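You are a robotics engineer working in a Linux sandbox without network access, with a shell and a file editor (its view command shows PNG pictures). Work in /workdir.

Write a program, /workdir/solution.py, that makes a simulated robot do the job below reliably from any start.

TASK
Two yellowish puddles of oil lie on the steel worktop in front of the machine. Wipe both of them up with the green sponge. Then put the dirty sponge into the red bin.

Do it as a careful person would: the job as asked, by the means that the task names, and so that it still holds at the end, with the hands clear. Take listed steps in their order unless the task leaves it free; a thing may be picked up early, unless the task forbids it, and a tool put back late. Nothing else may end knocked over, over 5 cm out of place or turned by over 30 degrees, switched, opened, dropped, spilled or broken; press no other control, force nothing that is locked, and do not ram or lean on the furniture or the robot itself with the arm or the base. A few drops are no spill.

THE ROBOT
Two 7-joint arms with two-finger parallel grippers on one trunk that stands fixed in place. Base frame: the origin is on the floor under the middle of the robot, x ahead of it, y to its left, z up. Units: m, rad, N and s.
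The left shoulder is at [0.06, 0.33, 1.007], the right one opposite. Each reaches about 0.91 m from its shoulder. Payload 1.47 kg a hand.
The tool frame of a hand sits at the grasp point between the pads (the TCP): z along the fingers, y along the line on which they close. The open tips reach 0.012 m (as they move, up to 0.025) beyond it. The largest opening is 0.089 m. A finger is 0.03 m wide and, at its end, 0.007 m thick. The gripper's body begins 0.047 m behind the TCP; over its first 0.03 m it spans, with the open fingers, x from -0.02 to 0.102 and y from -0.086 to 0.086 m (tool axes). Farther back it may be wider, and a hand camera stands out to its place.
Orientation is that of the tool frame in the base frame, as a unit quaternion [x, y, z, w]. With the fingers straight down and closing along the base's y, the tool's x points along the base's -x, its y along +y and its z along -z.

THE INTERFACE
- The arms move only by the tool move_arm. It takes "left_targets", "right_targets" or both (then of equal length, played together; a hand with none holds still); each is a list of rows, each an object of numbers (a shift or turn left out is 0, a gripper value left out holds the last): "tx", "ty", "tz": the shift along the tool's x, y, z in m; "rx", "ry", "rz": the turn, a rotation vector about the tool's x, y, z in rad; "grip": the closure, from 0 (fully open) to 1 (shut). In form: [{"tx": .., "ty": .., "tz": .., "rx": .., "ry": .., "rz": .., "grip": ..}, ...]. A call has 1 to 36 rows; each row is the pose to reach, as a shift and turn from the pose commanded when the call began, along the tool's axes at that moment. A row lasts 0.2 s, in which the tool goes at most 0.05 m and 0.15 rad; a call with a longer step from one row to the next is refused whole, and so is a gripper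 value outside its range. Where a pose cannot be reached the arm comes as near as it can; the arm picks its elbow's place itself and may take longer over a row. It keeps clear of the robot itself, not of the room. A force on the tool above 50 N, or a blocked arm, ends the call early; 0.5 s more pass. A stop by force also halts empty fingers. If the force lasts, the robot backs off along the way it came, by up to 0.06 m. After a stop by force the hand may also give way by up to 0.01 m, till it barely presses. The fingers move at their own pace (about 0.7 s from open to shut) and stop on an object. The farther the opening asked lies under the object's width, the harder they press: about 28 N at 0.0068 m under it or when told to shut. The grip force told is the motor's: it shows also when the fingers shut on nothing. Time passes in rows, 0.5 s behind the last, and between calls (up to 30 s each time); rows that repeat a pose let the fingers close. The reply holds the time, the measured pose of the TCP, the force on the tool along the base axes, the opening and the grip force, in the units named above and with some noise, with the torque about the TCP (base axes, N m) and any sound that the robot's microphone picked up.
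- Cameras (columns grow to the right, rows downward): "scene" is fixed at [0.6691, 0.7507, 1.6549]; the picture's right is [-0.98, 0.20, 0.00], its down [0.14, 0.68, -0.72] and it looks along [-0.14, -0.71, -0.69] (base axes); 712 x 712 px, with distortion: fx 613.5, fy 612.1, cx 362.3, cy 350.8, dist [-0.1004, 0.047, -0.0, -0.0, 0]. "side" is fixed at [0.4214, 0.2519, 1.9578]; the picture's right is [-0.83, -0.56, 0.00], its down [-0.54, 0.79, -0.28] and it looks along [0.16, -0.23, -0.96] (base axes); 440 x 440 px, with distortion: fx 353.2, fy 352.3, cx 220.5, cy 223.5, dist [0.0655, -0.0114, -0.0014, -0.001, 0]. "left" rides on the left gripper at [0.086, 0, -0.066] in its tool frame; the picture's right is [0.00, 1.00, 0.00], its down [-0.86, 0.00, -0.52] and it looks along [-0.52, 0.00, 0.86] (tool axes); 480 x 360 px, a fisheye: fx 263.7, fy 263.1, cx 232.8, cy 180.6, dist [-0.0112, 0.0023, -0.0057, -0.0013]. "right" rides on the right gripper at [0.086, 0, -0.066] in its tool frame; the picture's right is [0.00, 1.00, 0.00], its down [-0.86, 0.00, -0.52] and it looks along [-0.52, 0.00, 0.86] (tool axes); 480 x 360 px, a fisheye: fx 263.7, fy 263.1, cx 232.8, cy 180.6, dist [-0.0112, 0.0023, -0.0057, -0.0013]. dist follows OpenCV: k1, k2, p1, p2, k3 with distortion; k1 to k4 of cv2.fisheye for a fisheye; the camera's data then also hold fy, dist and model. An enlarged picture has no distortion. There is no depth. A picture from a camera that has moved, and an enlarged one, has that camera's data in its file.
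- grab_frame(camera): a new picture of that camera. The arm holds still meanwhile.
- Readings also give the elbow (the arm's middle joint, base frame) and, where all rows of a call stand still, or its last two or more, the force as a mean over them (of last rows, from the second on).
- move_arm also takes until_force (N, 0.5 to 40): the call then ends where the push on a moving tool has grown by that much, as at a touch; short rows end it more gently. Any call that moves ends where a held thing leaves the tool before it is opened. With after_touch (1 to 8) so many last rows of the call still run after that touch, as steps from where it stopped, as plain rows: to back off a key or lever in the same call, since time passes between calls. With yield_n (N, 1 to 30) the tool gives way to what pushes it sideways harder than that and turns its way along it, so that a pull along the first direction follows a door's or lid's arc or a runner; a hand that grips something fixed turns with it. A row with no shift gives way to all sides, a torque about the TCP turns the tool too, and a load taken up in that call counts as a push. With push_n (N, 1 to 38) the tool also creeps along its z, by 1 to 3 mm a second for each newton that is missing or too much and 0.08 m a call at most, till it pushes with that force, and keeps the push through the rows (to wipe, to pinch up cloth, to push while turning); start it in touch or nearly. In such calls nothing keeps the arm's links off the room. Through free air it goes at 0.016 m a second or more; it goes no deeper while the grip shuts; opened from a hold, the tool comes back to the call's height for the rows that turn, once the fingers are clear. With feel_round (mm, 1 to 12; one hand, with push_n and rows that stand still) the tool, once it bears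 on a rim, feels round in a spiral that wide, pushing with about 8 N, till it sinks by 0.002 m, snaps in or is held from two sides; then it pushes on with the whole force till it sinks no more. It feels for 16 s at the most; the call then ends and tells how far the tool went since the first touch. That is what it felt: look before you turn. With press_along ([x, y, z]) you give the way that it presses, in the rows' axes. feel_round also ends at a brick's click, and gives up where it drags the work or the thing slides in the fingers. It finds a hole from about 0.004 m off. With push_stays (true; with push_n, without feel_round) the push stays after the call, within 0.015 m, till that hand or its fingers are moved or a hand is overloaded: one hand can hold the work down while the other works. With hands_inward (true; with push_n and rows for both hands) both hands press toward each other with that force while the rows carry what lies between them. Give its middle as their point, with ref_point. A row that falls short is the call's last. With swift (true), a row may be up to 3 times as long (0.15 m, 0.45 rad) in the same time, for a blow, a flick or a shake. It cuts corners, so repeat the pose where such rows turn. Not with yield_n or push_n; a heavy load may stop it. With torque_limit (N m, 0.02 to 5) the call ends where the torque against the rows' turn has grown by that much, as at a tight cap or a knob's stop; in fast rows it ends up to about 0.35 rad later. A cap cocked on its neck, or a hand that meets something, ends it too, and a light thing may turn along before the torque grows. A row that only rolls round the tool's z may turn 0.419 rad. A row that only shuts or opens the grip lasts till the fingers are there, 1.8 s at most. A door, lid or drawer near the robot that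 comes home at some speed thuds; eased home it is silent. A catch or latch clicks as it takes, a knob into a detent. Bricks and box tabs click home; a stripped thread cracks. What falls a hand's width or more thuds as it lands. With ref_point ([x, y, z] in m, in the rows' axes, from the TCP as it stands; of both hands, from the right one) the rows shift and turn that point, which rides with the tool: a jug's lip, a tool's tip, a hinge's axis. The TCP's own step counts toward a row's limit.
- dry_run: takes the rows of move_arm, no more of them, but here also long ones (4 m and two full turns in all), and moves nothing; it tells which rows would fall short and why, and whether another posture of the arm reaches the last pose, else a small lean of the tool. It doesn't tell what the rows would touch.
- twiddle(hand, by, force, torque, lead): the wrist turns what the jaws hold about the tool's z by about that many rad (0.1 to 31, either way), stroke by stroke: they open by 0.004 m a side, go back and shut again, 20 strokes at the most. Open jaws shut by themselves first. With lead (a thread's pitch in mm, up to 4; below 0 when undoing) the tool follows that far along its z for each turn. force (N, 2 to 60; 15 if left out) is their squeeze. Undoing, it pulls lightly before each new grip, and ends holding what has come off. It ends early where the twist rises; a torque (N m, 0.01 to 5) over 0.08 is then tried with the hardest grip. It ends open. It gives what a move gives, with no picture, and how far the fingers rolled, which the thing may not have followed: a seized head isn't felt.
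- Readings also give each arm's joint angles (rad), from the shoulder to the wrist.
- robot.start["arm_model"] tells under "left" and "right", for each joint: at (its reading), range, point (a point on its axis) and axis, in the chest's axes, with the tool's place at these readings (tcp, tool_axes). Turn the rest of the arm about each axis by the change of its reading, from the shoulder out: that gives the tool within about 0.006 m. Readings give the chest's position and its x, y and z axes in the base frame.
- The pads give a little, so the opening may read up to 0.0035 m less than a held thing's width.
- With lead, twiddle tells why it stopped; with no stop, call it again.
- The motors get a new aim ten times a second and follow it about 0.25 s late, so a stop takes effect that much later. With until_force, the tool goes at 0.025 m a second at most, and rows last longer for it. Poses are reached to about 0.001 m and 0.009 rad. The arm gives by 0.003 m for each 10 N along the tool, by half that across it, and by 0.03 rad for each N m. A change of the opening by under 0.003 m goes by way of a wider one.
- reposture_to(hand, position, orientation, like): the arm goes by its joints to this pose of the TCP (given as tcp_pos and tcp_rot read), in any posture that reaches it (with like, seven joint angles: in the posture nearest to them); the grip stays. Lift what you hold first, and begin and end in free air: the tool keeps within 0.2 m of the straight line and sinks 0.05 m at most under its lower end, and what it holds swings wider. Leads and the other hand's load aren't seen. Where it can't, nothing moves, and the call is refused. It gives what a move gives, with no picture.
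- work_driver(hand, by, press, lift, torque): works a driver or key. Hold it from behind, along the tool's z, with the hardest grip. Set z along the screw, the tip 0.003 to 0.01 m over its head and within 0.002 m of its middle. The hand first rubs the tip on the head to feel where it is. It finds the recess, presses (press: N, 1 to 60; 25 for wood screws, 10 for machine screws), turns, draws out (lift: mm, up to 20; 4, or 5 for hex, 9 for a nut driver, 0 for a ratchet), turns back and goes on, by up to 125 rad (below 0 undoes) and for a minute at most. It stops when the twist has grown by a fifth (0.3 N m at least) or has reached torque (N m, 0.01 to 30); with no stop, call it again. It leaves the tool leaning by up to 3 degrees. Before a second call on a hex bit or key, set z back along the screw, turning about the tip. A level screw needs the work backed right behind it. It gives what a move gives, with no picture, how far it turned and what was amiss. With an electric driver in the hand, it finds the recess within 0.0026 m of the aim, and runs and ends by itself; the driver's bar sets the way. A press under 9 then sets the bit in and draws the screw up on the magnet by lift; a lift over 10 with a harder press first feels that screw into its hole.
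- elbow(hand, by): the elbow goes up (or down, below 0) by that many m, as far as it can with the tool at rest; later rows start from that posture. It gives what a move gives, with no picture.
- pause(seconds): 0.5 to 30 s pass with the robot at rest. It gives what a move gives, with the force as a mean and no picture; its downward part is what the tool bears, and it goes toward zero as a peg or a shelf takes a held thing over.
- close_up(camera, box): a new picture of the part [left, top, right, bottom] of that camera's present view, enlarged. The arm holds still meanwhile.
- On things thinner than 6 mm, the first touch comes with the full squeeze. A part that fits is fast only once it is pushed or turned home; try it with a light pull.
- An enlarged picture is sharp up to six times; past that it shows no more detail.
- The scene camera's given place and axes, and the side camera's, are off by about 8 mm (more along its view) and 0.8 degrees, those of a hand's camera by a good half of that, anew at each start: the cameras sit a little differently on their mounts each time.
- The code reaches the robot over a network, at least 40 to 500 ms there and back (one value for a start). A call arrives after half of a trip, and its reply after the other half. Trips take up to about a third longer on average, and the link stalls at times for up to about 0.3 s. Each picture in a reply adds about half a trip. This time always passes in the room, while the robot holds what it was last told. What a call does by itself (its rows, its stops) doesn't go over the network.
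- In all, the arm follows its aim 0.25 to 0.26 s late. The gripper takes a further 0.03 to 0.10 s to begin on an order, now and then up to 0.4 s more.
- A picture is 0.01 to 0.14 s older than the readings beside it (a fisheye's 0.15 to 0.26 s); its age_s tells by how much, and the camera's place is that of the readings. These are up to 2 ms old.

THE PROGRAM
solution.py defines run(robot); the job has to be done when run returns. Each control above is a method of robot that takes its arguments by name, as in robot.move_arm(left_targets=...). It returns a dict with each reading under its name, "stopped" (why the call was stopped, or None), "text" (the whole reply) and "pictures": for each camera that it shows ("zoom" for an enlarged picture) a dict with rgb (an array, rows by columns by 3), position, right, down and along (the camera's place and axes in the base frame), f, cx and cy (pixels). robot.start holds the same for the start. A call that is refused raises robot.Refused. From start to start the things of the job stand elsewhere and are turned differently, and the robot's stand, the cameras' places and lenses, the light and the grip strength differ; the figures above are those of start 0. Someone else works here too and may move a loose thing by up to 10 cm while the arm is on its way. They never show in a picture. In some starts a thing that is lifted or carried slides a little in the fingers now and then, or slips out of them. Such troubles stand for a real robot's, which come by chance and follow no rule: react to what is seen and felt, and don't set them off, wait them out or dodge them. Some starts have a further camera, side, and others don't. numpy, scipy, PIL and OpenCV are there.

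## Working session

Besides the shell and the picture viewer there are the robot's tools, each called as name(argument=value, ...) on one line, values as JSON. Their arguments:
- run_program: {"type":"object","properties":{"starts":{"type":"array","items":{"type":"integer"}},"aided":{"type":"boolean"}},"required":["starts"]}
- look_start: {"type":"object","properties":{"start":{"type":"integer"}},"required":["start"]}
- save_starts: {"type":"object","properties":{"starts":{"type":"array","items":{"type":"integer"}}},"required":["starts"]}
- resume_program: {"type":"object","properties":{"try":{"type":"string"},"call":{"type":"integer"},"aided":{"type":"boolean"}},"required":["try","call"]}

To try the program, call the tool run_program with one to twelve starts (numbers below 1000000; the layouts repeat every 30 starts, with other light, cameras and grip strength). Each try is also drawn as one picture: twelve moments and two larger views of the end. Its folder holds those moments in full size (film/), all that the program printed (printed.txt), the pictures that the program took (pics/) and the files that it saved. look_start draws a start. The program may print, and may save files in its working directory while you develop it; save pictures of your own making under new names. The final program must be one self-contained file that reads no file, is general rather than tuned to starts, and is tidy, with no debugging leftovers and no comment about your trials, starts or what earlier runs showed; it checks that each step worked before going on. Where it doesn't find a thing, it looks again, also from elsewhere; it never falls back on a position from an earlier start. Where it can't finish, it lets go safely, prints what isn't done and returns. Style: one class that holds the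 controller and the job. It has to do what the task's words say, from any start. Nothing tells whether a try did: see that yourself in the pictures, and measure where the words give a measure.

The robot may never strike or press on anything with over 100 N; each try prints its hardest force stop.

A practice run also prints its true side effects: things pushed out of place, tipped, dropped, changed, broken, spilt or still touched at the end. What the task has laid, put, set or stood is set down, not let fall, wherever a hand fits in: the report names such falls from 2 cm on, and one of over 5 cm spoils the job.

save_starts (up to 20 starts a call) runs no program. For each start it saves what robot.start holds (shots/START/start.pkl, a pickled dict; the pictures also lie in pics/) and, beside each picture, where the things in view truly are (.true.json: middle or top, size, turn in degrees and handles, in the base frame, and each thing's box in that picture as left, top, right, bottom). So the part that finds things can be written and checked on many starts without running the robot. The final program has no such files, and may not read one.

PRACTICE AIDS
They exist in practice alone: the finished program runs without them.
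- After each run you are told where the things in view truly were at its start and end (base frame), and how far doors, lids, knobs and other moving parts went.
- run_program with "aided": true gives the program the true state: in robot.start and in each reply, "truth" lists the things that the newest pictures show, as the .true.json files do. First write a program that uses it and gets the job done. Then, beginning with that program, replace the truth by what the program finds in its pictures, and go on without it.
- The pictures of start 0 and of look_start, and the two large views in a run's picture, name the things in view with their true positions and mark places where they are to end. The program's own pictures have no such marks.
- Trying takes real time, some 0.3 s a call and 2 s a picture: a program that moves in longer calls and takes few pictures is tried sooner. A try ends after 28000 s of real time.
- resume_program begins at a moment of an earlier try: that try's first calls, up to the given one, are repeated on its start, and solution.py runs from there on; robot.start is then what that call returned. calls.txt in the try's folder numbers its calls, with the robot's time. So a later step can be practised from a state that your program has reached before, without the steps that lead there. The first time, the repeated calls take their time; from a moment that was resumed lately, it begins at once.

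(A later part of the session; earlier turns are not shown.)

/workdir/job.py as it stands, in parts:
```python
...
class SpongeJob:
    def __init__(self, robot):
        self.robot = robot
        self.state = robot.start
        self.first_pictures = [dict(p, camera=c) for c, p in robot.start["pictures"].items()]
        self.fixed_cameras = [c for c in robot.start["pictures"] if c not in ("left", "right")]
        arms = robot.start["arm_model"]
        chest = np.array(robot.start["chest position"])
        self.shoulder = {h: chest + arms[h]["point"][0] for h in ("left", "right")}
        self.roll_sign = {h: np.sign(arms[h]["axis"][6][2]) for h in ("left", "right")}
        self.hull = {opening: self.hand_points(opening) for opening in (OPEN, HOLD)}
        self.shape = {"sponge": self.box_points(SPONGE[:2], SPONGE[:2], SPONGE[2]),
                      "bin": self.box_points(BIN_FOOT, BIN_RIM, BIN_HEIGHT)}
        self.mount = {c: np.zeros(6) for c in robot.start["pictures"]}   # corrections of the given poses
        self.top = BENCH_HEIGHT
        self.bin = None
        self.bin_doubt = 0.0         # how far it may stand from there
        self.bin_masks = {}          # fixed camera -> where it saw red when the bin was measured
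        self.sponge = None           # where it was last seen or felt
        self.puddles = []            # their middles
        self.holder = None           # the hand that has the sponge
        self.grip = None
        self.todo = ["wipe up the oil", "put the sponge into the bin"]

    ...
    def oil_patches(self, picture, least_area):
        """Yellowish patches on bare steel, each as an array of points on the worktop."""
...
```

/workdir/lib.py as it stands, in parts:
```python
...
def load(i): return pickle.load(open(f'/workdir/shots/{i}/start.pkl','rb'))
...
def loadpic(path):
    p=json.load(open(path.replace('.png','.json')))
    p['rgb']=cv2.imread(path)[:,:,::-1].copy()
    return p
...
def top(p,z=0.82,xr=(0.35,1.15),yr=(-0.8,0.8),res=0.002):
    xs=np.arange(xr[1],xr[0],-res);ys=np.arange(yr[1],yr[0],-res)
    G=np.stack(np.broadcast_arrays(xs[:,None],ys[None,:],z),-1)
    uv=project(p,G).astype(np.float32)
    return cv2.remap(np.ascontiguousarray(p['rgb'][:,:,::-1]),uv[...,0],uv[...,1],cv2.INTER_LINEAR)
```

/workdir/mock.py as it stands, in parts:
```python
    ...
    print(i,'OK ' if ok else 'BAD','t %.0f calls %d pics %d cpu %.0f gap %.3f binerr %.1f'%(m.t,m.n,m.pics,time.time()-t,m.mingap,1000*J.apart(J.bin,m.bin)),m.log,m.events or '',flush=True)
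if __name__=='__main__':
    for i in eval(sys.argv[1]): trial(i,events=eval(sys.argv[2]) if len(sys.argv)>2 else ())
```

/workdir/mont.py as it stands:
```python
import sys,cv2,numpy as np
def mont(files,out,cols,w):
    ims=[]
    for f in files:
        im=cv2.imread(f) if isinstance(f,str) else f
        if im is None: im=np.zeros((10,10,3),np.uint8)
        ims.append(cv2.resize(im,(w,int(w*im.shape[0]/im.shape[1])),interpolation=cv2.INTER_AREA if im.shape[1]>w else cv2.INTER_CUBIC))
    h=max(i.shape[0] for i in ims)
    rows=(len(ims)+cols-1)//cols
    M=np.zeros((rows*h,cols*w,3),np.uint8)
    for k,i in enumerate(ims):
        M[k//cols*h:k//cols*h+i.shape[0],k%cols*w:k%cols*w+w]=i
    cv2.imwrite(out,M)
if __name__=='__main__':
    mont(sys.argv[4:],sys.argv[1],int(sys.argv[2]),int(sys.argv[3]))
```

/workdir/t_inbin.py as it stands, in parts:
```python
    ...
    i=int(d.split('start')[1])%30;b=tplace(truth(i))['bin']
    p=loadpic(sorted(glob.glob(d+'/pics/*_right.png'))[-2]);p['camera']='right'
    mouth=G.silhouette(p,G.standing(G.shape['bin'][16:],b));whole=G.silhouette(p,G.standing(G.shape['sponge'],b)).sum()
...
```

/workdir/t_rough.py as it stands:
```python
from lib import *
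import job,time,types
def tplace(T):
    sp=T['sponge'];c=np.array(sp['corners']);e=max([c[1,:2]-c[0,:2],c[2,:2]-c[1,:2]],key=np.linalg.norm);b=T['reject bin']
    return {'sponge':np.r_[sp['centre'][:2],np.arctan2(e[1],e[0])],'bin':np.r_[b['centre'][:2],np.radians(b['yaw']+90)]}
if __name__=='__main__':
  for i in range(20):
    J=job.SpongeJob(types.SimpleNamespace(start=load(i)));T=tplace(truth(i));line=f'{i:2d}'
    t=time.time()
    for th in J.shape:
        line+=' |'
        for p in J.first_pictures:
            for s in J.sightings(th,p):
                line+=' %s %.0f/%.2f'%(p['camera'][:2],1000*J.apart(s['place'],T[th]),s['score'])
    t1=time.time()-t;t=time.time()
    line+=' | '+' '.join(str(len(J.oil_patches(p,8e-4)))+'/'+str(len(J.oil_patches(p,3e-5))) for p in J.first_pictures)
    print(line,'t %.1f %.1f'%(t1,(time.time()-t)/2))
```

run_program(starts=[56,86,116,146,152,182,91,48], aided=true)

```text
start 56: the program ran to its end; ended at 196 s after 107 calls; force stops 0; side effects: sponge was let fall 3 cm into its place; picture: runs/016_start56/film.png
truly, at the start (base frame, m): sponge middle [0.837, 0.444, 0.836]; reject bin middle [0.909, -0.272, 0.882], turned -22.0 degrees
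truly, at the end (base frame, m): sponge middle [0.893, -0.29, 0.84]; reject bin middle [0.909, -0.272, 0.882], turned -22.0 degrees
truly, parts that move: gauge plunger slides from 0 (shut) to 45 (open) mm: -0 at the start, -0 to -0 on the way, -0 at the end; outfeed guard slides from 0 (shut) to 380 (open) mm: 0 at the start, 0 to 0 on the way, 0 at the end; reset button slides from 0 (shut) to 4 (open) mm: -0 at the start, -0 to -0 on the way, -0 at the end; emergency stop button slides from 0 (shut) to 8 (open) mm: 0 at the start, 0 to 0 on the way, 0 at the end; cycle button slides from 0 (shut) to 4 (open) mm: -0 at the start, -0 to -0 on the way, -0 at the end; fill button slides from 0 (shut) to 4 (open) mm: -0 at the start, -0 to -0 on the way, -0 at the end; dose dial turns from 0 (shut) to 90 (open) degrees: 0 at the start, 0 to 0 on the way, 0 at the end; head up button slides from 0 (shut) to 4 (open) mm: -0 at the start, -0 to -0 on the way, -0 at the end
Done: the oil is wiped up and the sponge is in the bin.

start 86: the program ran to its end; ended at 185 s after 107 calls; force stops 0; side effects: sponge was let fall 4 cm into its place; picture: runs/016_start86/film.png
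truly, at the start (base frame, m): sponge middle [0.837, 0.444, 0.836]; reject bin middle [0.909, -0.272, 0.882], turned -22.0 degrees
truly, at the end (base frame, m): sponge middle [0.895, -0.288, 0.84]; reject bin middle [0.909, -0.272, 0.882], turned -22.0 degrees
truly, parts that move: gauge plunger slides from 0 (shut) to 45 (open) mm: -0 at the start, -0 to -0 on the way, -0 at the end; outfeed guard slides from 0 (shut) to 380 (open) mm: 0 at the start, 0 to 0 on the way, 0 at the end; reset button slides from 0 (shut) to 4 (open) mm: -0 at the start, -0 to -0 on the way, -0 at the end; emergency stop button slides from 0 (shut) to 8 (open) mm: 0 at the start, 0 to 0 on the way, 0 at the end; cycle button slides from 0 (shut) to 4 (open) mm: -0 at the start, -0 to -0 on the way, -0 at the end; fill button slides from 0 (shut) to 4 (open) mm: -0 at the start, -0 to -0 on the way, -0 at the end; dose dial turns from 0 (shut) to 90 (open) degrees: 0 at the start, 0 to 0 on the way, 0 at the end; head up button slides from 0 (shut) to 4 (open) mm: -0 at the start, -0 to -0 on the way, -0 at the end
Done: the oil is wiped up and the sponge is in the bin.

start 116: the program ran to its end; ended at 211 s after 115 calls; force stops 0; side effects: sponge was let fall 4 cm into its place; picture: runs/016_start116/film.png
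truly, at the start (base frame, m): sponge middle [0.837, 0.444, 0.836]; reject bin middle [0.909, -0.272, 0.882], turned -22.0 degrees
truly, at the end (base frame, m): sponge middle [0.895, -0.292, 0.84]; reject bin middle [0.909, -0.272, 0.882], turned -22.0 degrees
truly, parts that move: gauge plunger slides from 0 (shut) to 45 (open) mm: -0 at the start, -0 to -0 on the way, -0 at the end; outfeed guard slides from 0 (shut) to 380 (open) mm: 0 at the start, 0 to 0 on the way, 0 at the end; reset button slides from 0 (shut) to 4 (open) mm: -0 at the start, -0 to -0 on the way, -0 at the end; emergency stop button slides from 0 (shut) to 8 (open) mm: 0 at the start, 0 to 0 on the way, 0 at the end; cycle button slides from 0 (shut) to 4 (open) mm: -0 at the start, -0 to -0 on the way, -0 at the end; fill button slides from 0 (shut) to 4 (open) mm: -0 at the start, -0 to -0 on the way, -0 at the end; dose dial turns from 0 (shut) to 90 (open) degrees: 0 at the start, 0 to 0 on the way, 0 at the end; head up button slides from 0 (shut) to 4 (open) mm: -0 at the start, -0 to -0 on the way, -0 at the end
Done: the oil is wiped up and the sponge is in the bin.

start 146: the program ran to its end; ended at 221 s after 107 calls; force stops 0; side effects: sponge was let fall 3 cm into its place; picture: runs/016_start146/film.png
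truly, at the start (base frame, m): sponge middle [0.837, 0.444, 0.836]; reject bin middle [0.909, -0.272, 0.882], turned -22.0 degrees
truly, at the end (base frame, m): sponge middle [0.895, -0.29, 0.84]; reject bin middle [0.909, -0.272, 0.882], turned -22.0 degrees
truly, parts that move: gauge plunger slides from 0 (shut) to 45 (open) mm: -0 at the start, -0 to -0 on the way, -0 at the end; outfeed guard slides from 0 (shut) to 380 (open) mm: 0 at the start, 0 to 0 on the way, 0 at the end; reset button slides from 0 (shut) to 4 (open) mm: -0 at the start, -0 to -0 on the way, -0 at the end; emergency stop button slides from 0 (shut) to 8 (open) mm: 0 at the start, 0 to 0 on the way, 0 at the end; cycle button slides from 0 (shut) to 4 (open) mm: -0 at the start, -0 to -0 on the way, -0 at the end; fill button slides from 0 (shut) to 4 (open) mm: -0 at the start, -0 to -0 on the way, -0 at the end; dose dial turns from 0 (shut) to 90 (open) degrees: 0 at the start, 0 to 0 on the way, 0 at the end; head up button slides from 0 (shut) to 4 (open) mm: -0 at the start, -0 to -0 on the way, -0 at the end
Done: the oil is wiped up and the sponge is in the bin.

start 152: the program ran to its end; ended at 159 s after 90 calls; force stops 0; side effects: none; picture: runs/016_start152/film.png
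truly, at the start (base frame, m): sponge middle [0.661, 0.331, 0.836]; reject bin middle [0.857, -0.267, 0.882], turned -24.0 degrees
truly, at the end (base frame, m): sponge middle [0.849, -0.276, 0.84]; reject bin middle [0.857, -0.267, 0.882], turned -24.0 degrees
truly, parts that move: gauge plunger slides from 0 (shut) to 45 (open) mm: -0 at the start, -0 to -0 on the way, -0 at the end; outfeed guard slides from 0 (shut) to 380 (open) mm: 0 at the start, 0 to 0 on the way, 0 at the end; reset button slides from 0 (shut) to 4 (open) mm: -0 at the start, -0 to -0 on the way, -0 at the end; cycle button slides from 0 (shut) to 4 (open) mm: -0 at the start, -0 to -0 on the way, -0 at the end; emergency stop button slides from 0 (shut) to 8 (open) mm: 0 at the start, 0 to 0 on the way, 0 at the end; fill button slides from 0 (shut) to 4 (open) mm: -0 at the start, -0 to -0 on the way, -0 at the end; dose dial turns from 0 (shut) to 90 (open) degrees: 0 at the start, 0 to 0 on the way, 0 at the end; head up button slides from 0 (shut) to 4 (open) mm: -0 at the start, -0 to -0 on the way, -0 at the end
Done: the oil is wiped up and the sponge is in the bin.

start 182: the program ran to its end; ended at 178 s after 90 calls; force stops 0; side effects: none; picture: runs/016_start182/film.png
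truly, at the start (base frame, m): sponge middle [0.661, 0.331, 0.836]; reject bin middle [0.857, -0.267, 0.882], turned -24.0 degrees
truly, at the end (base frame, m): sponge middle [0.852, -0.277, 0.84]; reject bin middle [0.857, -0.267, 0.882], turned -24.0 degrees
truly, parts that move: gauge plunger slides from 0 (shut) to 45 (open) mm: -0 at the start, -0 to -0 on the way, -0 at the end; outfeed guard slides from 0 (shut) to 380 (open) mm: 0 at the start, 0 to 0 on the way, 0 at the end; reset button slides from 0 (shut) to 4 (open) mm: -0 at the start, -0 to -0 on the way, -0 at the end; cycle button slides from 0 (shut) to 4 (open) mm: -0 at the start, -0 to -0 on the way, -0 at the end; emergency stop button slides from 0 (shut) to 8 (open) mm: 0 at the start, 0 to 0 on the way, 0 at the end; fill button slides from 0 (shut) to 4 (open) mm: -0 at the start, -0 to -0 on the way, -0 at the end; dose dial turns from 0 (shut) to 90 (open) degrees: 0 at the start, 0 to 0 on the way, 0 at the end
Done: the oil is wiped up and the sponge is in the bin.

start 91: the program ran to its end; ended at 192 s after 90 calls; force stops 0; side effects: none; picture: runs/016_start91/film.png
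truly, at the start (base frame, m): sponge middle [0.806, 0.347, 0.836]; reject bin middle [0.831, -0.226, 0.882], turned 180.0 degrees
truly, at the end (base frame, m): sponge middle [0.835, -0.241, 0.84]; reject bin middle [0.831, -0.226, 0.882], turned 180.0 degrees
truly, parts that move: gauge plunger slides from 0 (shut) to 45 (open) mm: -0 at the start, -0 to -0 on the way, -0 at the end; outfeed guard slides from 0 (shut) to 380 (open) mm: 0 at the start, 0 to 0 on the way, 0 at the end; reset button slides from 0 (shut) to 4 (open) mm: -0 at the start, -0 to -0 on the way, -0 at the end; emergency stop button slides from 0 (shut) to 8 (open) mm: 0 at the start, 0 to 0 on the way, 0 at the end; cycle button slides from 0 (shut) to 4 (open) mm: -0 at the start, -0 to -0 on the way, -0 at the end; fill button slides from 0 (shut) to 4 (open) mm: -0 at the start, -0 to -0 on the way, -0 at the end; dose dial turns from 0 (shut) to 90 (open) degrees: 0 at the start, 0 to 0 on the way, 0 at the end; head up button slides from 0 (shut) to 4 (open) mm: -0 at the start, -0 to -0 on the way, -0 at the end
Done: the oil is wiped up and the sponge is in the bin.

start 48: the program ran to its end; ended at 160 s after 90 calls; force stops 0; side effects: none; picture: runs/016_start48/film.png
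truly, at the start (base frame, m): sponge middle [0.642, 0.344, 0.836]; reject bin middle [0.784, -0.179, 0.882], turned -163.0 degrees
truly, at the end (base frame, m): sponge middle [0.777, -0.169, 0.84]; reject bin middle [0.784, -0.179, 0.882], turned -163.0 degrees
truly, parts that move: gauge plunger slides from 0 (shut) to 45 (open) mm: -0 at the start, -0 to -0 on the way, -0 at the end; outfeed guard slides from 0 (shut) to 380 (open) mm: 0 at the start, 0 to 0 on the way, 0 at the end; reset button slides from 0 (shut) to 4 (open) mm: -0 at the start, -0 to -0 on the way, -0 at the end; cycle button slides from 0 (shut) to 4 (open) mm: -0 at the start, -0 to -0 on the way, -0 at the end; emergency stop button slides from 0 (shut) to 8 (open) mm: 0 at the start, 0 to 0 on the way, 0 at the end; fill button slides from 0 (shut) to 4 (open) mm: -0 at the start, -0 to -0 on the way, -0 at the end; dose dial turns from 0 (shut) to 90 (open) degrees: 0 at the start, 0 to 0 on the way, 0 at the end
Done: the oil is wiped up and the sponge is in the bin.
```

```bash
cd /workdir; cut -c1-230 runs/016_start116/log.txt; for s in 56 86 146 152 182 91 48; do echo == $s; grep -A40 PLAN runs/016_start$s/log.txt | grep -E "PLAN|overlap|fingers right|until_force|ABOVE" | cut -c1-200; done
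```

```text
   0.0 spot sponge None ([0.838, 0.443, 1.089], np.float64(0.81), '')
   0.0 spot bin None ([0.907, -0.271, 1.135], np.float64(0.93), '')
   7.4  move l [0.37, 0.395, 1.149, -0.004, 0.002, -0.002] off [1.0, -1.0, -1.0] 0.0 F [-0.6, -0.2, 1.1] w 0.0887 0.1  
  14.8  move r [0.37, -0.396, 1.15, -0.002, -0.002, 0.0] off [1.0, -0.0, -0.0] 0.0 F [0.3, -0.7, -0.5] w 0.0886 0.2  
  19.0  move r [0.795, -0.279, 1.131, 0.071, 0.562, 0.04] off [-1.0, -1.0, 2.0] 0.01 F [0.1, 0.0, 0.3] w 0.0886 0.0  
  19.0 spot bin 3 ([0.91, -0.267, 1.182], np.float64(0.94), 'ERR 1.2 5.4 mm -0.3 deg')
  22.6  move r [0.773, -0.223, 1.134, -1.211, 0.492, -0.338] off [2.0, 2.0, -1.0] 0.0 F [-0.8, -0.2, 0.4] w 0.0886 0.1  
  22.6 spot bin 4 ([0.916, -0.267, 1.194], np.float64(0.88), 'ERR 7.4 4.6 mm 0.4 deg')
  28.2  move r [0.78, -0.327, 1.137, 1.365, 0.438, 0.411] off [0.0, 1.0, 1.0] 0.0 F [-0.3, 0.8, 0.4] w 0.0886 0.1  
  28.2 spot bin 5 ([0.909, -0.27, 1.19], np.float64(0.93), 'ERR -0.0 2.4 mm 0.2 deg')
  28.2 SURVEY bin [ 0.91  -0.272  1.187] ERR 1.3 0.5 mm 0.0 deg mount [ 1.1 -0.6  4.2  1.8  6.  -1.1]
  28.2 bin moved False ERR 1.3 0.5 mm 0.0 deg
  28.2 oil scene None [([0.679, 0.001], 971), ([0.77, 0.101], 891)]
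  28.2 oil right None [([0.681, 0.001], 965)]
  28.2 oil left None [([0.681, -0.009], 970), ([0.772, 0.093], 917)]
  28.2 oil side None [([0.691, -0.009], 952), ([0.782, 0.092], 882)]
  32.4  move r [0.618, -0.037, 1.129, 0.477, 0.416, 0.218] off [0.0, 0.0, -3.0] 0.01 F [1.0, -0.3, -0.2] w 0.0886 0.0  
  32.4 oil right 8 [([0.682, 0.0], 945), ([0.773, 0.101], 879)]
  36.1  move r [0.373, -0.395, 1.153, -0.0, -0.002, -0.004] off [3.0, 0.0, 3.0] 0.0 F [0.6, -0.2, -0.7] w 0.0886 0.0  
  39.2  move l [0.756, 0.432, 1.13, 0.14, 0.463, 0.065] off [0.0, 1.0, -2.0] 0.0 F [0.2, 0.2, -0.5] w 0.0887 0.1  
  39.2 spot sponge 9 ([0.836, 0.445, 1.098], np.float64(0.88), 'ERR -1.0 0.6 mm 0.4 deg')
  42.7  move l [0.724, 0.481, 1.137, -1.119, 0.435, -0.304] off [-2.0, 0.0, 2.0] 0.01 F [0.3, 1.0, -1.0] w 0.0887 0.1  
  42.7 spot sponge 10 ([0.839, 0.444, 1.096], np.float64(0.86), 'ERR 2.3 0.3 mm 0.2 deg')
  48.4  move l [0.742, 0.378, 1.134, 1.418, 0.326, 0.419] off [1.0, -0.0, -1.0] 0.0 F [0.7, 0.3, 0.0] w 0.0887 0.2  
  48.4 spot sponge 11 ([0.835, 0.442, 1.096], np.float64(0.85), 'ERR -2.4 -1.9 mm 0.2 deg')
  48.4 SURVEY sponge [0.837 0.442 1.096] ERR 0.3 -1.7 mm 0.2 deg mount [ 1.3 -1.1 -0.7 -1.   2.9  0.9]
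  50.9  move l [0.803, 0.418, 0.935, 1.135, 0.347, 0.25] off [-3.0, -2.0, -3.0] 0.01 F [0.2, 0.3, -0.3] w 0.0887 0.1  
  50.9 spot sponge 12 ([0.838, 0.442, 1.095], np.float64(0.91), 'ERR 1.2 -2.4 mm 0.2 deg')
  52.7  move l [0.839, 0.442, 0.893, 1.136, 0.354, 0.259] off [0.0, -0.0, 2.0] 0.01 F [-0.4, -0.5, 1.0] w 0.0887 0.1  
  55.6  move l [0.84, 0.443, 0.847, 1.137, 0.349, 0.252] off [2.0, 2.0, 18.0] 0.01 F [0.0, -1.0, 0.4] w 0.0887 0.1 ['until_force'] stopped in row 11 (left hand): the force on the tool changed by as much as was asked; the 
  56.7  move l [0.838, 0.441, 0.856, 1.137, 0.36, 0.256] off [0.0, -0.0, -1.0] 0.01 F [0.5, -0.1, 0.2] w 0.0887 0.0  
  58.0  fingers left 0.045 0.0469 6.2 [-0.4, -0.6, 2.8] 
  59.6  move l [0.836, 0.444, 0.888, 1.136, 0.354, 0.252] off [-2.0, 2.0, -3.0] 0.0 F [-0.3, -0.5, 0.5] w 0.0463 5.0  
  59.6 overlap 0.66 pic 13 [ 1.  1. 10.]
  59.6 PICK left False top 0.8197
  62.8  move l [0.729, 0.348, 0.888, 0.031, 0.376, 0.008] off [2.0, -2.0, 2.0] 0.01 F [0.2, 0.2, -0.2] w 0.0463 4.8  
  65.0  move l [0.727, 0.351, 0.865, 0.031, 0.386, 0.012] off [-0.0, 0.0, 18.0] 0.0 F [-0.2, -0.1, 1.5] w 0.0463 5.5 ['until_force'] stopped in row 7 (left hand): the force on the tool changed by as much as was asked; the c
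  66.3  fingers left 0.089 0.0889 0.0 [-0.5, 0.6, 0.3] 
  67.5  move l [0.728, 0.351, 0.89, 0.029, 0.386, 0.01] off [0.0, 0.0, 1.0] 0.0 F [-0.5, 0.4, 0.1] w 0.0889 0.2  
  67.5 ABOVE 0.015 ratio 1.16 pic 14
  70.0  move l [0.729, 0.35, 0.866, 0.029, 0.386, 0.01] off [1.0, -1.0, 1.0] 0.0 F [-0.2, 0.4, -1.0] w 0.0889 0.1 ['until_force'] 
  72.4  move l [0.727, 0.35, 0.837, 0.031, 0.386, 0.012] off [-1.0, -1.0, 12.0] 0.0 F [-0.2, -0.4, 0.8] w 0.0889 0.2 ['until_force'] stopped in row 8 (left hand): the force on the tool changed by as much as was asked; the c
  73.9  move l [0.739, 0.35, 0.84, 0.029, 0.386, 0.01] off [0.0, 0.0, -0.0] 0.0 F [0.2, 0.0, -0.2] w 0.0889 0.0 ['until_force'] 
  75.6  move l [0.726, 0.362, 0.84, 0.039, 0.386, 0.014] off [-0.0, 0.0, 0.0] 0.01 F [-0.9, -0.6, -0.6] w 0.0889 0.0 ['until_force'] 
  77.3  move l [0.715, 0.349, 0.839, 0.026, 0.382, 0.021] off [1.0, 0.0, -1.0] 0.01 F [-0.2, 0.3, -0.2] w 0.0889 0.0 ['until_force'] 
  79.0  move l [0.726, 0.338, 0.842, 0.029, 0.39, 0.008] off [-0.0, 1.0, 2.0] 0.0 F [0.2, -0.4, -0.4] w 0.0889 0.0 ['until_force'] 
  80.8  move l [0.727, 0.351, 0.888, 0.031, 0.386, 0.012] off [0.0, 0.0, -2.0] 0.0 F [0.4, -0.5, -0.2] w 0.0889 0.1  
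  80.8 ABOVE 0.015 ratio 0.83 pic 15
  82.4  move l [0.727, 0.351, 0.916, 0.031, 0.386, 0.012] off [-0.0, 0.0, 1.0] 0.0 F [0.0, -0.6, 0.2] w 0.0889 0.1  
  82.4 ABOVE 0.030 ratio 0.70 pic 16
  84.9  move l [0.645, 0.349, 1.13, 0.037, 0.466, 0.015] off [-0.0, 1.0, -2.0] 0.01 F [-0.2, -0.3, -0.1] w 0.0889 0.1  
  84.9 spot sponge 17 ([0.739, 0.349, 0.013], np.float64(0.87), 'ERR 0.6 -1.4 mm -0.5 deg')
  87.4  move l [0.707, 0.347, 0.938, 0.012, 0.388, 0.008] off [2.0, -1.0, 4.0] 0.0 F [-0.7, 0.2, 0.6] w 0.0889 0.1  
  87.4 spot sponge 18 ([0.738, 0.348, 0.011], np.float64(0.89), 'ERR 0.4 -2.4 mm -0.6 deg')
  89.0  move l [0.739, 0.347, 0.885, 0.006, 0.38, 0.003] off [0.0, -0.0, -0.0] 0.01 F [0.3, 0.2, -0.4] w 0.0889 0.0  
  92.1  move l [0.738, 0.348, 0.837, 0.014, 0.38, 0.005] off [-0.0, -0.0, 14.0] 0.0 F [-0.4, -0.4, 0.2] w 0.0889 0.3 ['until_force'] stopped in row 12 (left hand): the force on the tool changed by as much as was asked; the 
  93.4  move l [0.737, 0.346, 0.853, 0.014, 0.388, 0.003] off [-2.0, -2.0, 1.0] 0.0 F [-0.1, 0.2, 0.0] w 0.0889 0.1  
  94.7  fingers left 0.045 0.0474 6.5 [-0.1, 0.8, 3.5] 
  96.2  move l [0.739, 0.348, 0.883, 0.004, 0.378, 0.003] off [0.0, -0.0, -3.0] 0.01 F [-0.3, 0.2, -0.4] w 0.0466 6.0  
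  96.2 overlap 0.72 pic 19 [ 1. -0.  5.]
  96.2 PICK left True top 0.8204
  96.2 bin moved False ERR 1.3 0.5 mm 0.0 deg
  99.7  move l [0.774, 0.101, 0.888, -0.305, 0.371, -0.114] off [2.0, 1.0, 2.0] 0.01 F [-0.3, -0.6, -0.2] w 0.0466 5.8  
 102.1  move l [0.771, 0.1, 0.858, -0.313, 0.365, -0.115] off [-0.0, -1.0, 11.0] 0.0 F [0.4, -0.4, 1.1] w 0.0466 7.2 ['until_force'] stopped in row 9 (left hand): the force on the tool changed by as much as was asked; the c
 107.8  move l [0.79, 0.132, 0.853, -0.313, 0.363, -0.124] off [0.0, 1.0, -5.0] 0.01 F [-2.5, 0.7, 4.4] w 0.0471 7.5 ['push_n', 'press_along'] 
 113.0  move l [0.79, 0.132, 0.853, -0.313, 0.369, -0.117] off [-0.0, 0.0, 0.0] 0.0 F [-2.2, 0.2, 5.2] w 0.0471 7.7 ['push_n', 'press_along'] 
 118.1  move l [0.791, 0.132, 0.852, -0.307, 0.365, -0.117] off [1.0, 0.0, -0.0] 0.0 F [-2.7, 0.7, 4.8] w 0.0471 7.7 ['push_n', 'press_along'] 
 119.6  move l [0.79, 0.132, 0.883, -0.309, 0.363, -0.118] off [-1.0, 1.0, -4.0] 0.0 F [0.0, 0.3, 0.2] w 0.0468 5.0  
 119.6 overlap 0.72 pic 22 [ 1. -1.  5.]
 119.6 bin moved False ERR 1.3 0.5 mm 0.0 deg
 122.7  move l [0.682, -0.002, 0.883, -0.488, 0.341, -0.18] off [-1.0, -3.0, -3.0] 0.0 F [0.1, 0.3, -0.5] w 0.0468 6.2  
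 125.2  move l [0.685, 0.0, 0.857, -0.488, 0.347, -0.182] off [2.0, 0.0, 10.0] 0.01 F [0.2, 0.4, 1.7] w 0.0468 6.9 ['until_force'] stopped in row 9 (left hand): the force on the tool changed by as much as was asked; the c
 130.5  move l [0.706, 0.025, 0.853, -0.488, 0.339, -0.18] off [-0.0, 0.0, -5.0] 0.0 F [-1.6, 1.8, 5.8] w 0.0472 6.9 ['push_n', 'press_along'] 
 135.2  move l [0.706, 0.025, 0.852, -0.488, 0.339, -0.18] off [-0.0, 0.0, -0.0] 0.0 F [-1.3, 0.8, 5.6] w 0.0472 7.6 ['push_n', 'press_along'] 
 140.0  move l [0.706, 0.025, 0.852, -0.488, 0.339, -0.18] off [0.0, -0.0, 0.0] 0.0 F [-2.0, 0.2, 5.8] w 0.0472 7.8 ['push_n', 'press_along'] 
 141.5  move l [0.707, 0.025, 0.884, -0.487, 0.339, -0.178] off [1.0, 0.0, -4.0] 0.0 F [-0.1, 0.4, -0.2] w 0.0467 5.8  
 144.3  move l [0.726, 0.349, 0.884, 0.029, 0.378, 0.007] off [-1.0, -1.0, -2.0] 0.01 F [-0.3, -1.1, -0.7] w 0.0467 5.6  
 148.3  move r [0.658, 0.009, 1.132, 0.516, 0.407, 0.237] off [2.0, -1.0, -0.0] 0.0 F [0.4, -0.7, -0.3] w 0.0886 0.0  
 148.3 oil right 25 []
 148.3 PLAN [0.976 0.029 0.008] [ 0.887 -0.286  0.912 -0.296  0.567 -0.149] drop 0.037
 154.4  move r [0.369, -0.398, 1.149, -0.002, 0.002, -0.0] off [-1.0, -2.0, -1.0] 0.0 F [0.6, 0.7, 0.5] w 0.0886 0.0  
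 157.3  move l [0.684, -0.001, 0.886, 0.002, 0.389, 0.002] off [2.0, -1.0, -0.0] 0.0 F [0.4, -0.3, 0.1] w 0.0467 5.8  
 159.7  move l [0.681, 0.002, 0.858, 0.004, 0.389, 0.003] off [-1.0, 2.0, 11.0] 0.0 F [0.1, -0.1, 0.1] w 0.0467 6.4 ['until_force'] stopped in row 8 (left hand): the force on the tool changed by as much as was asked; the c
 161.0  fingers left 0.089 0.0885 0.0 [0.4, 0.3, 0.3] 
 162.4  move l [0.682, 0.002, 0.883, 0.006, 0.387, 0.003] off [1.0, 0.0, 0.0] 0.0 F [1.2, 0.1, -0.5] w 0.0885 0.0  
 162.4 ABOVE 0.015 ratio 0.78 pic 26
 164.0  move l [0.68, 0.0, 0.91, 0.004, 0.387, 0.003] off [-1.0, -1.0, 2.0] 0.0 F [-0.9, 0.0, 0.2] w 0.0885 0.1  
 164.0 ABOVE 0.030 ratio 0.66 pic 27
 168.1  move l [0.368, 0.398, 1.15, -0.006, 0.002, -0.0] off [-2.0, 2.0, -0.0] 0.01 F [-0.6, 0.1, 0.2] w 0.0885 0.1  
 168.1 bin moved False ERR 1.3 0.5 mm 0.0 deg
 172.1  move r [0.609, -0.04, 1.13, 0.486, 0.419, 0.223] off [1.0, -3.0, -2.0] 0.0 F [-0.2, 0.1, 0.6] w 0.0886 0.1  
 172.1 spot sponge 30 ([0.685, 0.004, 0.004], np.float64(0.83), 'ERR 1.6 -0.1 mm -0.4 deg')
 174.7  move r [0.58, 0.006, 0.91, 0.014, 0.969, 0.013] off [-1.0, 3.0, 2.0] 0.01 F [0.2, -0.6, 0.2] w 0.0886 0.1  
 174.7 spot sponge 31 ([0.685, 0.004, 0.002], np.float64(0.86), 'ERR 1.8 0.2 mm -0.5 deg')
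 176.5  move r [0.656, 0.003, 0.893, -0.005, 0.978, -0.002] off [1.0, -1.0, 1.0] 0.01 F [0.4, 0.6, 0.5] w 0.0886 0.1  
 179.8  move r [0.656, 0.004, 0.839, -0.005, 0.981, -0.004] off [1.0, 0.0, 18.0] 0.01 F [-0.8, -0.1, 0.4] w 0.0886 0.2 ['until_force'] stopped in row 13 (right hand): the force on the tool changed by as much as was asked; the
 181.2  move r [0.656, 0.006, 0.856, 0.005, 0.981, 0.004] off [-0.0, 2.0, -1.0] 0.0 F [-1.0, 0.9, 0.0] w 0.0886 0.3  
 182.5  fingers right 0.045 0.0468 5.0 [-1.6, -1.0, 2.6] 
 184.0  move r [0.656, 0.003, 0.893, 0.002, 0.974, 0.007] off [1.0, -1.0, 1.0] 0.01 F [-0.3, -0.8, -0.3] w 0.0468 4.2  
 184.0 overlap 0.79 pic 32 [ 2. -0.  2.]
 184.0 PICK right True top 0.8202
 188.2  move r [0.858, -0.278, 1.027, -0.291, 0.573, -0.144] off [-4.0, 1.0, -1.0] 0.01 F [0.0, 0.9, -0.9] w 0.0468 4.1  
 188.2 overlap 0.78 pic 33 [2. 0. 2.]
 188.2 bin moved False ERR 1.3 0.5 mm 0.0 deg
 195.0  move r [0.888, -0.287, 0.909, -0.299, 0.559, -0.152] off [2.0, -2.0, 0.0] 0.01 F [0.1, 0.9, -0.1] w 0.0468 3.6 ['until_force'] 
 196.3  fingers right 0.089 0.0885 0.1 [0.0, -0.8, -0.9] 
 197.7  move r [0.882, -0.287, 0.934, -0.299, 0.559, -0.152] off [-0.0, -1.0, 0.0] 0.0 F [-0.3, 0.7, 0.4] w 0.0885 0.1  
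 197.7 ABOVE 0.015 ratio 0.75 pic 36
 200.2  move r [0.863, -0.277, 1.029, -0.3, 0.568, -0.154] off [2.0, 2.0, 1.0] 0.0 F [0.1, -0.3, 0.4] w 0.0885 0.1  
 200.2 ABOVE 0.071 ratio 0.46 pic 37
 202.4  move r [0.8, -0.278, 1.13, 0.075, 0.562, 0.045] off [-0.0, 1.0, 2.0] 0.01 F [-0.1, 0.4, 0.6] w 0.0885 0.0  
 202.4 IN BIN True
 206.0  move r [0.37, -0.398, 1.149, -0.006, -0.002, -0.002] off [-0.0, -2.0, -1.0] 0.01 F [-0.4, 0.2, 0.2] w 0.0885 0.0  
 210.3  move r [0.654, 0.009, 1.13, 0.52, 0.409, 0.23] off [-2.0, -1.0, -3.0] 0.0 F [0.3, 0.1, -0.1] w 0.0885 0.1  
 210.3 oil right 39 []
== 56
 132.0 PLAN [0.973 0.029 0.008] [ 0.886 -0.285  0.911 -0.277  0.563 -0.129] drop 0.036
 144.2  move l [0.679, 0.001, 0.855, 0.004, 0.382, -0.001] off [-1.0, 1.0, 7.0] 0.0 F [0.0, 0.9, 0.3] w 0.0474 6.9 ['until_force'] stopped in row 10 (left hand): the force on the tool changed by as mu
 147.6 ABOVE 0.015 ratio 0.80 pic 25
 149.1 ABOVE 0.030 ratio 0.67 pic 26
 165.9  move r [0.647, -0.001, 0.839, -0.002, 0.972, -0.003] off [-0.0, -1.0, 17.0] 0.0 F [0.4, 0.4, 1.1] w 0.0888 0.6 ['until_force'] stopped in row 13 (right hand): the force on the tool changed by 
 168.4  fingers right 0.045 0.0467 4.5 [-0.5, 0.3, 2.7] 
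 169.9 overlap 0.79 pic 31 [ 2. -0.  3.]
 174.0 overlap 0.79 pic 32 [3. 0. 3.]
 180.8  move r [0.886, -0.285, 0.908, -0.281, 0.565, -0.131] off [0.0, 1.0, -1.0] 0.0 F [-0.2, -0.2, 0.1] w 0.0461 4.2 ['until_force'] 
 182.1  fingers right 0.089 0.0889 0.0 [-0.3, 0.5, -0.5] 
 183.3 ABOVE 0.015 ratio 0.70 pic 35
 185.9 ABOVE 0.072 ratio 0.47 pic 36
== 86
 127.3 PLAN [0.976 0.029 0.008] [ 0.886 -0.286  0.912 -0.279  0.564 -0.131] drop 0.036
 138.3  move l [0.678, -0.002, 0.855, 0.0, 0.384, 0.0] off [-3.0, -1.0, 8.0] 0.0 F [-0.2, -0.8, 1.1] w 0.0477 6.2 ['until_force'] stopped in row 9 (left hand): the force on the tool changed by as much
 140.8 ABOVE 0.015 ratio 0.79 pic 25
 142.2 ABOVE 0.030 ratio 0.67 pic 26
 156.8  move r [0.652, -0.004, 0.839, 0.002, 0.978, 0.001] off [1.0, -1.0, 17.0] 0.0 F [0.3, 0.1, 1.1] w 0.0887 0.0 ['until_force'] stopped in row 13 (right hand): the force on the tool changed by as 
 159.2  fingers right 0.045 0.0472 5.0 [-0.8, -0.6, 3.3] 
 160.6 overlap 0.78 pic 31 [ 2. -1.  2.]
 164.6 overlap 0.78 pic 32 [ 3. -1.  1.]
 170.7  move r [0.886, -0.285, 0.914, -0.272, 0.563, -0.132] off [-0.0, 1.0, 5.0] 0.01 F [0.3, -0.9, 0.0] w 0.0466 3.9 ['until_force'] 
 171.9  fingers right 0.089 0.0884 0.1 [-0.5, 0.5, 0.5] 
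 173.2 ABOVE 0.015 ratio 0.79 pic 35
 175.6 ABOVE 0.069 ratio 0.50 pic 36
== 146
 149.6 PLAN [0.975 0.029 0.008] [ 0.887 -0.286  0.911 -0.266  0.564 -0.122] drop 0.036
 161.7  move l [0.683, -0.003, 0.856, -0.002, 0.389, -0.002] off [2.0, -2.0, 9.0] 0.0 F [0.2, -0.3, 1.2] w 0.0466 6.5 ['until_force'] stopped in row 9 (left hand): the force on the tool changed by as 
 164.9 ABOVE 0.015 ratio 0.77 pic 25
 167.1 ABOVE 0.030 ratio 0.65 pic 26
 185.1  move r [0.655, -0.003, 0.839, 0.005, 0.976, 0.004] off [-1.0, -1.0, 18.0] 0.0 F [0.1, -0.7, -0.3] w 0.0891 0.2 ['until_force'] stopped in row 12 (right hand): the force on the tool changed by 
 188.1  fingers right 0.045 0.0463 4.7 [-0.2, 0.3, 2.5] 
 189.8 overlap 0.73 pic 31 [ 2. -0.  4.]
 194.5 overlap 0.72 pic 32 [ 1. -1.  5.]
 202.6  move r [0.887, -0.287, 0.905, -0.266, 0.561, -0.12] off [0.0, -1.0, -3.0] 0.0 F [-0.4, 0.7, 0.2] w 0.0457 3.8 ['until_force'] 
 204.1  fingers right 0.089 0.089 0.2 [0.1, 0.1, -1.2] 
 205.6 ABOVE 0.015 ratio 0.68 pic 35
 208.8 ABOVE 0.074 ratio 0.41 pic 36
== 152
 103.0 PLAN [0.836 0.029 0.   ] [ 0.843 -0.275  0.89  -0.184  0.346 -0.064] drop 0.020
 113.7  move l [0.632, 0.001, 0.856, 0.0, 0.382, 0.004] off [1.0, 1.0, 8.0] 0.0 F [-0.2, 0.3, 1.2] w 0.0469 6.5 ['until_force'] stopped in row 9 (left hand): the force on the tool changed by as much a
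 116.1 ABOVE 0.015 ratio 0.79 pic 20
 117.4 ABOVE 0.030 ratio 0.67 pic 21
 131.1  move r [0.602, 0.004, 0.84, -0.002, 0.834, -0.003] off [2.0, 0.0, 17.0] 0.0 F [-0.2, 0.1, 0.4] w 0.0886 0.0 ['until_force'] stopped in row 12 (right hand): the force on the tool changed by as 
 133.4  fingers right 0.045 0.0467 5.6 [-0.4, 0.0, 2.0] 
 134.9 overlap 0.76 pic 26 [2. 0. 6.]
 138.4 overlap 0.77 pic 27 [2. 1. 5.]
 145.4  move r [0.841, -0.275, 0.89, -0.185, 0.349, -0.065] off [-3.0, -0.0, 3.0] 0.0 F [-0.9, 0.2, 1.4] w 0.0466 4.9 ['until_force'] 
 146.6  fingers right 0.089 0.0887 0.1 [-0.1, 0.1, 1.2] 
 147.8 ABOVE 0.015 ratio 0.65 pic 30
 150.6 ABOVE 0.081 ratio 0.43 pic 31
== 182
 114.6 PLAN [0.821 0.029 0.   ] [ 0.842 -0.276  0.89  -0.194  0.339 -0.066] drop 0.020
 126.1  move l [0.632, 0.0, 0.854, -0.002, 0.38, -0.0] off [2.0, 2.0, 7.0] 0.0 F [0.2, -0.1, 1.7] w 0.0474 6.8 ['until_force'] stopped in row 9 (left hand): the force on the tool changed by as much as
 128.8 ABOVE 0.015 ratio 0.79 pic 20
 130.5 ABOVE 0.030 ratio 0.66 pic 21
 146.0  move r [0.603, 0.001, 0.84, 0.0, 0.821, 0.002] off [0.0, 0.0, 17.0] 0.0 F [-0.4, -0.1, -0.2] w 0.0886 0.1 ['until_force'] stopped in row 12 (right hand): the force on the tool changed by as mu
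 148.7  fingers right 0.045 0.0475 5.7 [-0.5, -0.1, 2.4] 
 150.2 overlap 0.81 pic 26 [ 2. -0.  5.]
 153.9 overlap 0.82 pic 27 [ 3. -0.  4.]
 161.8  move r [0.841, -0.276, 0.887, -0.189, 0.343, -0.065] off [-1.0, 1.0, 1.0] 0.0 F [0.0, 0.8, -0.6] w 0.047 4.6 ['until_force'] 
 163.2  fingers right 0.089 0.0891 0.1 [0.3, 0.1, -0.9] 
 164.5 ABOVE 0.015 ratio 0.54 pic 30
 167.7 ABOVE 0.082 ratio 0.42 pic 31
== 91
 121.0 PLAN [0.546 0.029 0.   ] [ 0.816 -0.242  0.88  -0.008  0.233 -0.002] drop 0.014
 132.9  move l [0.632, -0.001, 0.859, -0.004, 0.387, -0.003] off [1.0, -0.0, 12.0] 0.0 F [0.2, 0.0, 0.6] w 0.0474 6.0 ['until_force'] stopped in row 9 (left hand): the force on the tool changed by as 
 135.8 ABOVE 0.015 ratio 0.78 pic 20
 137.8 ABOVE 0.030 ratio 0.66 pic 21
 154.9  move r [0.602, -0.0, 0.838, 0.0, 0.545, 0.0] off [-0.0, 0.0, 15.0] 0.0 F [0.5, 0.7, 1.0] w 0.0887 0.1 ['until_force'] stopped in row 12 (right hand): the force on the tool changed by as much a
 157.8  fingers right 0.045 0.0466 6.3 [-1.8, -0.4, 2.5] 
 160.0 overlap 0.78 pic 26 [ 0. -0.  5.]
 164.1 overlap 0.78 pic 27 [ 1. -1.  5.]
 172.6  move r [0.816, -0.241, 0.878, -0.01, 0.235, -0.001] off [-0.0, 1.0, 1.0] 0.0 F [0.0, -0.5, 0.1] w 0.0468 4.9 ['until_force'] 
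 174.5  fingers right 0.089 0.0889 0.0 [0.0, 0.1, 0.0] 
 176.0 ABOVE 0.015 ratio 0.63 pic 30
 179.5 ABOVE 0.082 ratio 0.41 pic 31
== 48
 103.4 PLAN [0.267 0.029 0.   ] [ 0.753 -0.177  0.87   0.291  0.095  0.028] drop 0.008
 114.4  move l [0.579, 0.051, 0.856, -0.004, 0.384, -0.003] off [-1.0, 1.0, 9.0] 0.0 F [-1.2, 0.5, 0.9] w 0.0464 7.1 ['until_force'] stopped in row 9 (left hand): the force on the tool changed by as m
 116.8 ABOVE 0.015 ratio 0.75 pic 20
 118.1 ABOVE 0.030 ratio 0.64 pic 21
 131.9  move r [0.553, 0.052, 0.836, -0.014, 0.269, -0.004] off [0.0, -1.0, 13.0] 0.01 F [0.4, 0.5, 0.8] w 0.0888 0.0 ['until_force'] stopped in row 12 (right hand): the force on the tool changed by a
 134.5  fingers right 0.045 0.046 7.6 [-0.7, -0.9, 2.4] 
 135.9 overlap 0.80 pic 26 [ 2. -1.  2.]
 139.2 overlap 0.78 pic 27 [ 3. -0.  2.]
 146.3  move r [0.753, -0.176, 0.867, 0.285, 0.095, 0.026] off [0.0, 1.0, -0.0] 0.01 F [0.8, 0.4, -0.2] w 0.0465 5.5 ['until_force'] 
 147.5  fingers right 0.089 0.089 0.0 [0.5, -0.6, 0.1] 
 148.7 ABOVE 0.015 ratio 0.76 pic 30
 151.5 ABOVE 0.083 ratio 0.39 pic 31
```

```bash
cd /workdir && cat > endview.py <<'E'
"""Before/after plan views of the puddle area from the program's own right-hand pictures."""
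import sys,glob,os,types,re
from lib import *
import job
from mont import mont
def views(d):
    n=int(d.split('start')[1])
    J=job.SpongeJob(types.SimpleNamespace(start=load(n%30)))
    files=sorted(glob.glob(d+'/pics/*_right.png'))[1:]
    pics=[dict(loadpic(f),camera='right') for f in files]
    for p in pics:
        for k in('position','right','down','along'): p[k]=np.array(p[k])
    high=[p for p in pics if p['position'][2]>1.2]
    before=high[3];pa=J.oil_patches(before,8e-4);c=np.mean([q.mean(0) for q in pa],0)
    after=high[4]
    # the check after wiping is the first high view after the wipe
    out=[]
    for p in (before,after):
        im=top(p,xr=(c[0]-.15,c[0]+.15),yr=(c[1]-.17,c[1]+.17),res=0.001)
        out.append(im)
    im=np.hstack(out);cv2.putText(im,str(n),(5,25),0,0.9,(0,0,255),2)
    print(n,len(pa),'left',len(J.oil_patches(after,3e-5)))
    return im
if __name__=='__main__':
    ds=sorted(glob.glob('runs/%s_start*'%sys.argv[1]),key=lambda d:int(d.split('start')[1]))
    mont([views(d) for d in ds],'m1.png',3,520)
    ends=[cv2.imread(sorted(glob.glob(d+'/pics/*_right.png'))[-1]) for d in ds]
    mont(ends,'m2.png',4,380)
E
python3 endview.py 014; tail -30 mock.py; cat t_events.py
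```

```text
20 2 left 0
21 2 left 0
22 2 left 0
23 2 left 0
24 2 left 0
25 2 left 0
26 2 left 0
28 2 left 0
29 2 left 0
777 2 left 0
4049 2 left 0
31416 2 left 0
        return s.reply()
    def close_up(s,**k): return {}
    def grab_frame(s,camera):
        p=dict(s.start['pictures'][camera]);s.t+=.3;s.pics+=1
        if camera in s.p:
            R=s.R[camera];p['position']=s.p[camera]+R@job.CAMERA;a=np.arctan2(.52,.86)
            p['right'],p['down'],p['along']=R@[0,1,0],R@[-np.cos(a),0,-np.sin(a)],R@[-np.sin(a),0,np.cos(a)]
        H,W=p['rgb'].shape[:2]
        if camera not in s.rays: s.rays[camera]=s.G.rays(p,np.moveaxis(np.mgrid[:W,:H],0,-1).transpose(1,0,2).reshape(-1,2)).astype(np.float32)
        F=np.array([p['right'],p['down'],p['along']]);e=s.err[camera];o=p['position']+e[:3]@F;d=s.rays[camera]@(cv2.Rodrigues(e[3:])[0].T@F)
        t=(TOP-o[2])/np.minimum(d[:,2],-1e-3);X=o+d*t[:,None];im=np.full((H*W,3),120.)
        on=(X[:,0]>s.edge)&(X[:,0]<s.edge+np.where(X[:,1]>-.15,.33,.6));im[on]=195
        ij=np.clip(((X[:,:2]-[.3,-.6])/.002).round().astype(int),0,np.array(s.oil.shape)-1);im[s.oil[ij[:,0],ij[:,1]]>.05]=(172,170,140)
        def box(c,R,h):
            out=np.full(len(d),np.inf);v=c-o;near=d@v>np.sqrt(max(v@v-h@h,0));out[near]=hitbox(o,d[near],c,R,h);return out
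        tb=np.min([box(np.r_[s.bin[:2],TOP+z],Rz(s.bin[2]),np.r_[(job.BIN_FOOT+(job.BIN_RIM-job.BIN_FOOT)*f)/2-.001,hh]) for z,f,hh in((.02,0,.02),(.06,.4,.02),(.101,.9,.021))],0)
        m=np.isfinite(tb);im[m]=(170,50,45);l=s.inbin(o+d[m]*tb[m,None]);k=np.flatnonzero(m)[(l[:,2]>.121)&(abs(l[:,0])<.11)&(abs(l[:,1])<.07)];tb[k]=np.inf
        ts=box(*s.sp,job.SPONGE/2-.001);im[ts<tb]=(45,85,50)
        if camera in s.p:
            for sy in(1,-1):
                tf=box(s.p[camera]+R@[0,sy*(s.w[camera]/2+.005),-.012],R,np.array([.015,.005,.028]));im[tf<np.minimum(ts,tb)]=25
        p['rgb']=np.clip(cv2.GaussianBlur(im.reshape(H,W,3),(0,0),.6)+s.rng.normal(size=(H,W,3))*1.5,0,255).astype(np.uint8)
        if s.v>1: cv2.imwrite('/tmp/mock_%03d_%s.png'%(s.pics,camera),p['rgb'][:,:,::-1])
        return {'pictures':{camera:p},'stopped':None}
def trial(i,seed=0,events=(),**k):
    m=Mock(i,seed,events,**k);t=time.time();J=job.SpongeJob(m);J.run();l=m.inbin(m.sp[0])
    ok=abs(l[0])<.11 and abs(l[1])<.07 and not m.held and m.oil.max()<.05
    print(i,'OK ' if ok else 'BAD','t %.0f calls %d pics %d cpu %.0f gap %.3f binerr %.1f'%(m.t,m.n,m.pics,time.time()-t,m.mingap,1000*J.apart(J.bin,m.bin)),m.log,m.events or '',flush=True)
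if __name__=='__main__':
    for i in eval(sys.argv[1]): trial(i,events=eval(sys.argv[2]) if len(sys.argv)>2 else ())
from mock import *
part=int(sys.argv[1]);seed=int(sys.argv[2])
r=np.random.default_rng(seed)
for i in range(20):
    evs=[[('sponge','left',r.uniform(.06,.4))],[('sponge','right',r.uniform(.06,.4))],[('bin',1,r.uniform(.1,.35))],[('bin',0,r.uniform(.35,.5))],[('slip','left',r.uniform(.02,.4))],[('slip','left',r.uniform(.4,3))],[('slip','right',r.uniform(.02,.5))]]
    for k,e in enumerate(evs):
        if (i+k)%2==part:
            print(e[0][:2],'%.2f'%e[0][2],end=' ');trial(i,seed,e,side=bool((i+k)%4<2))
```

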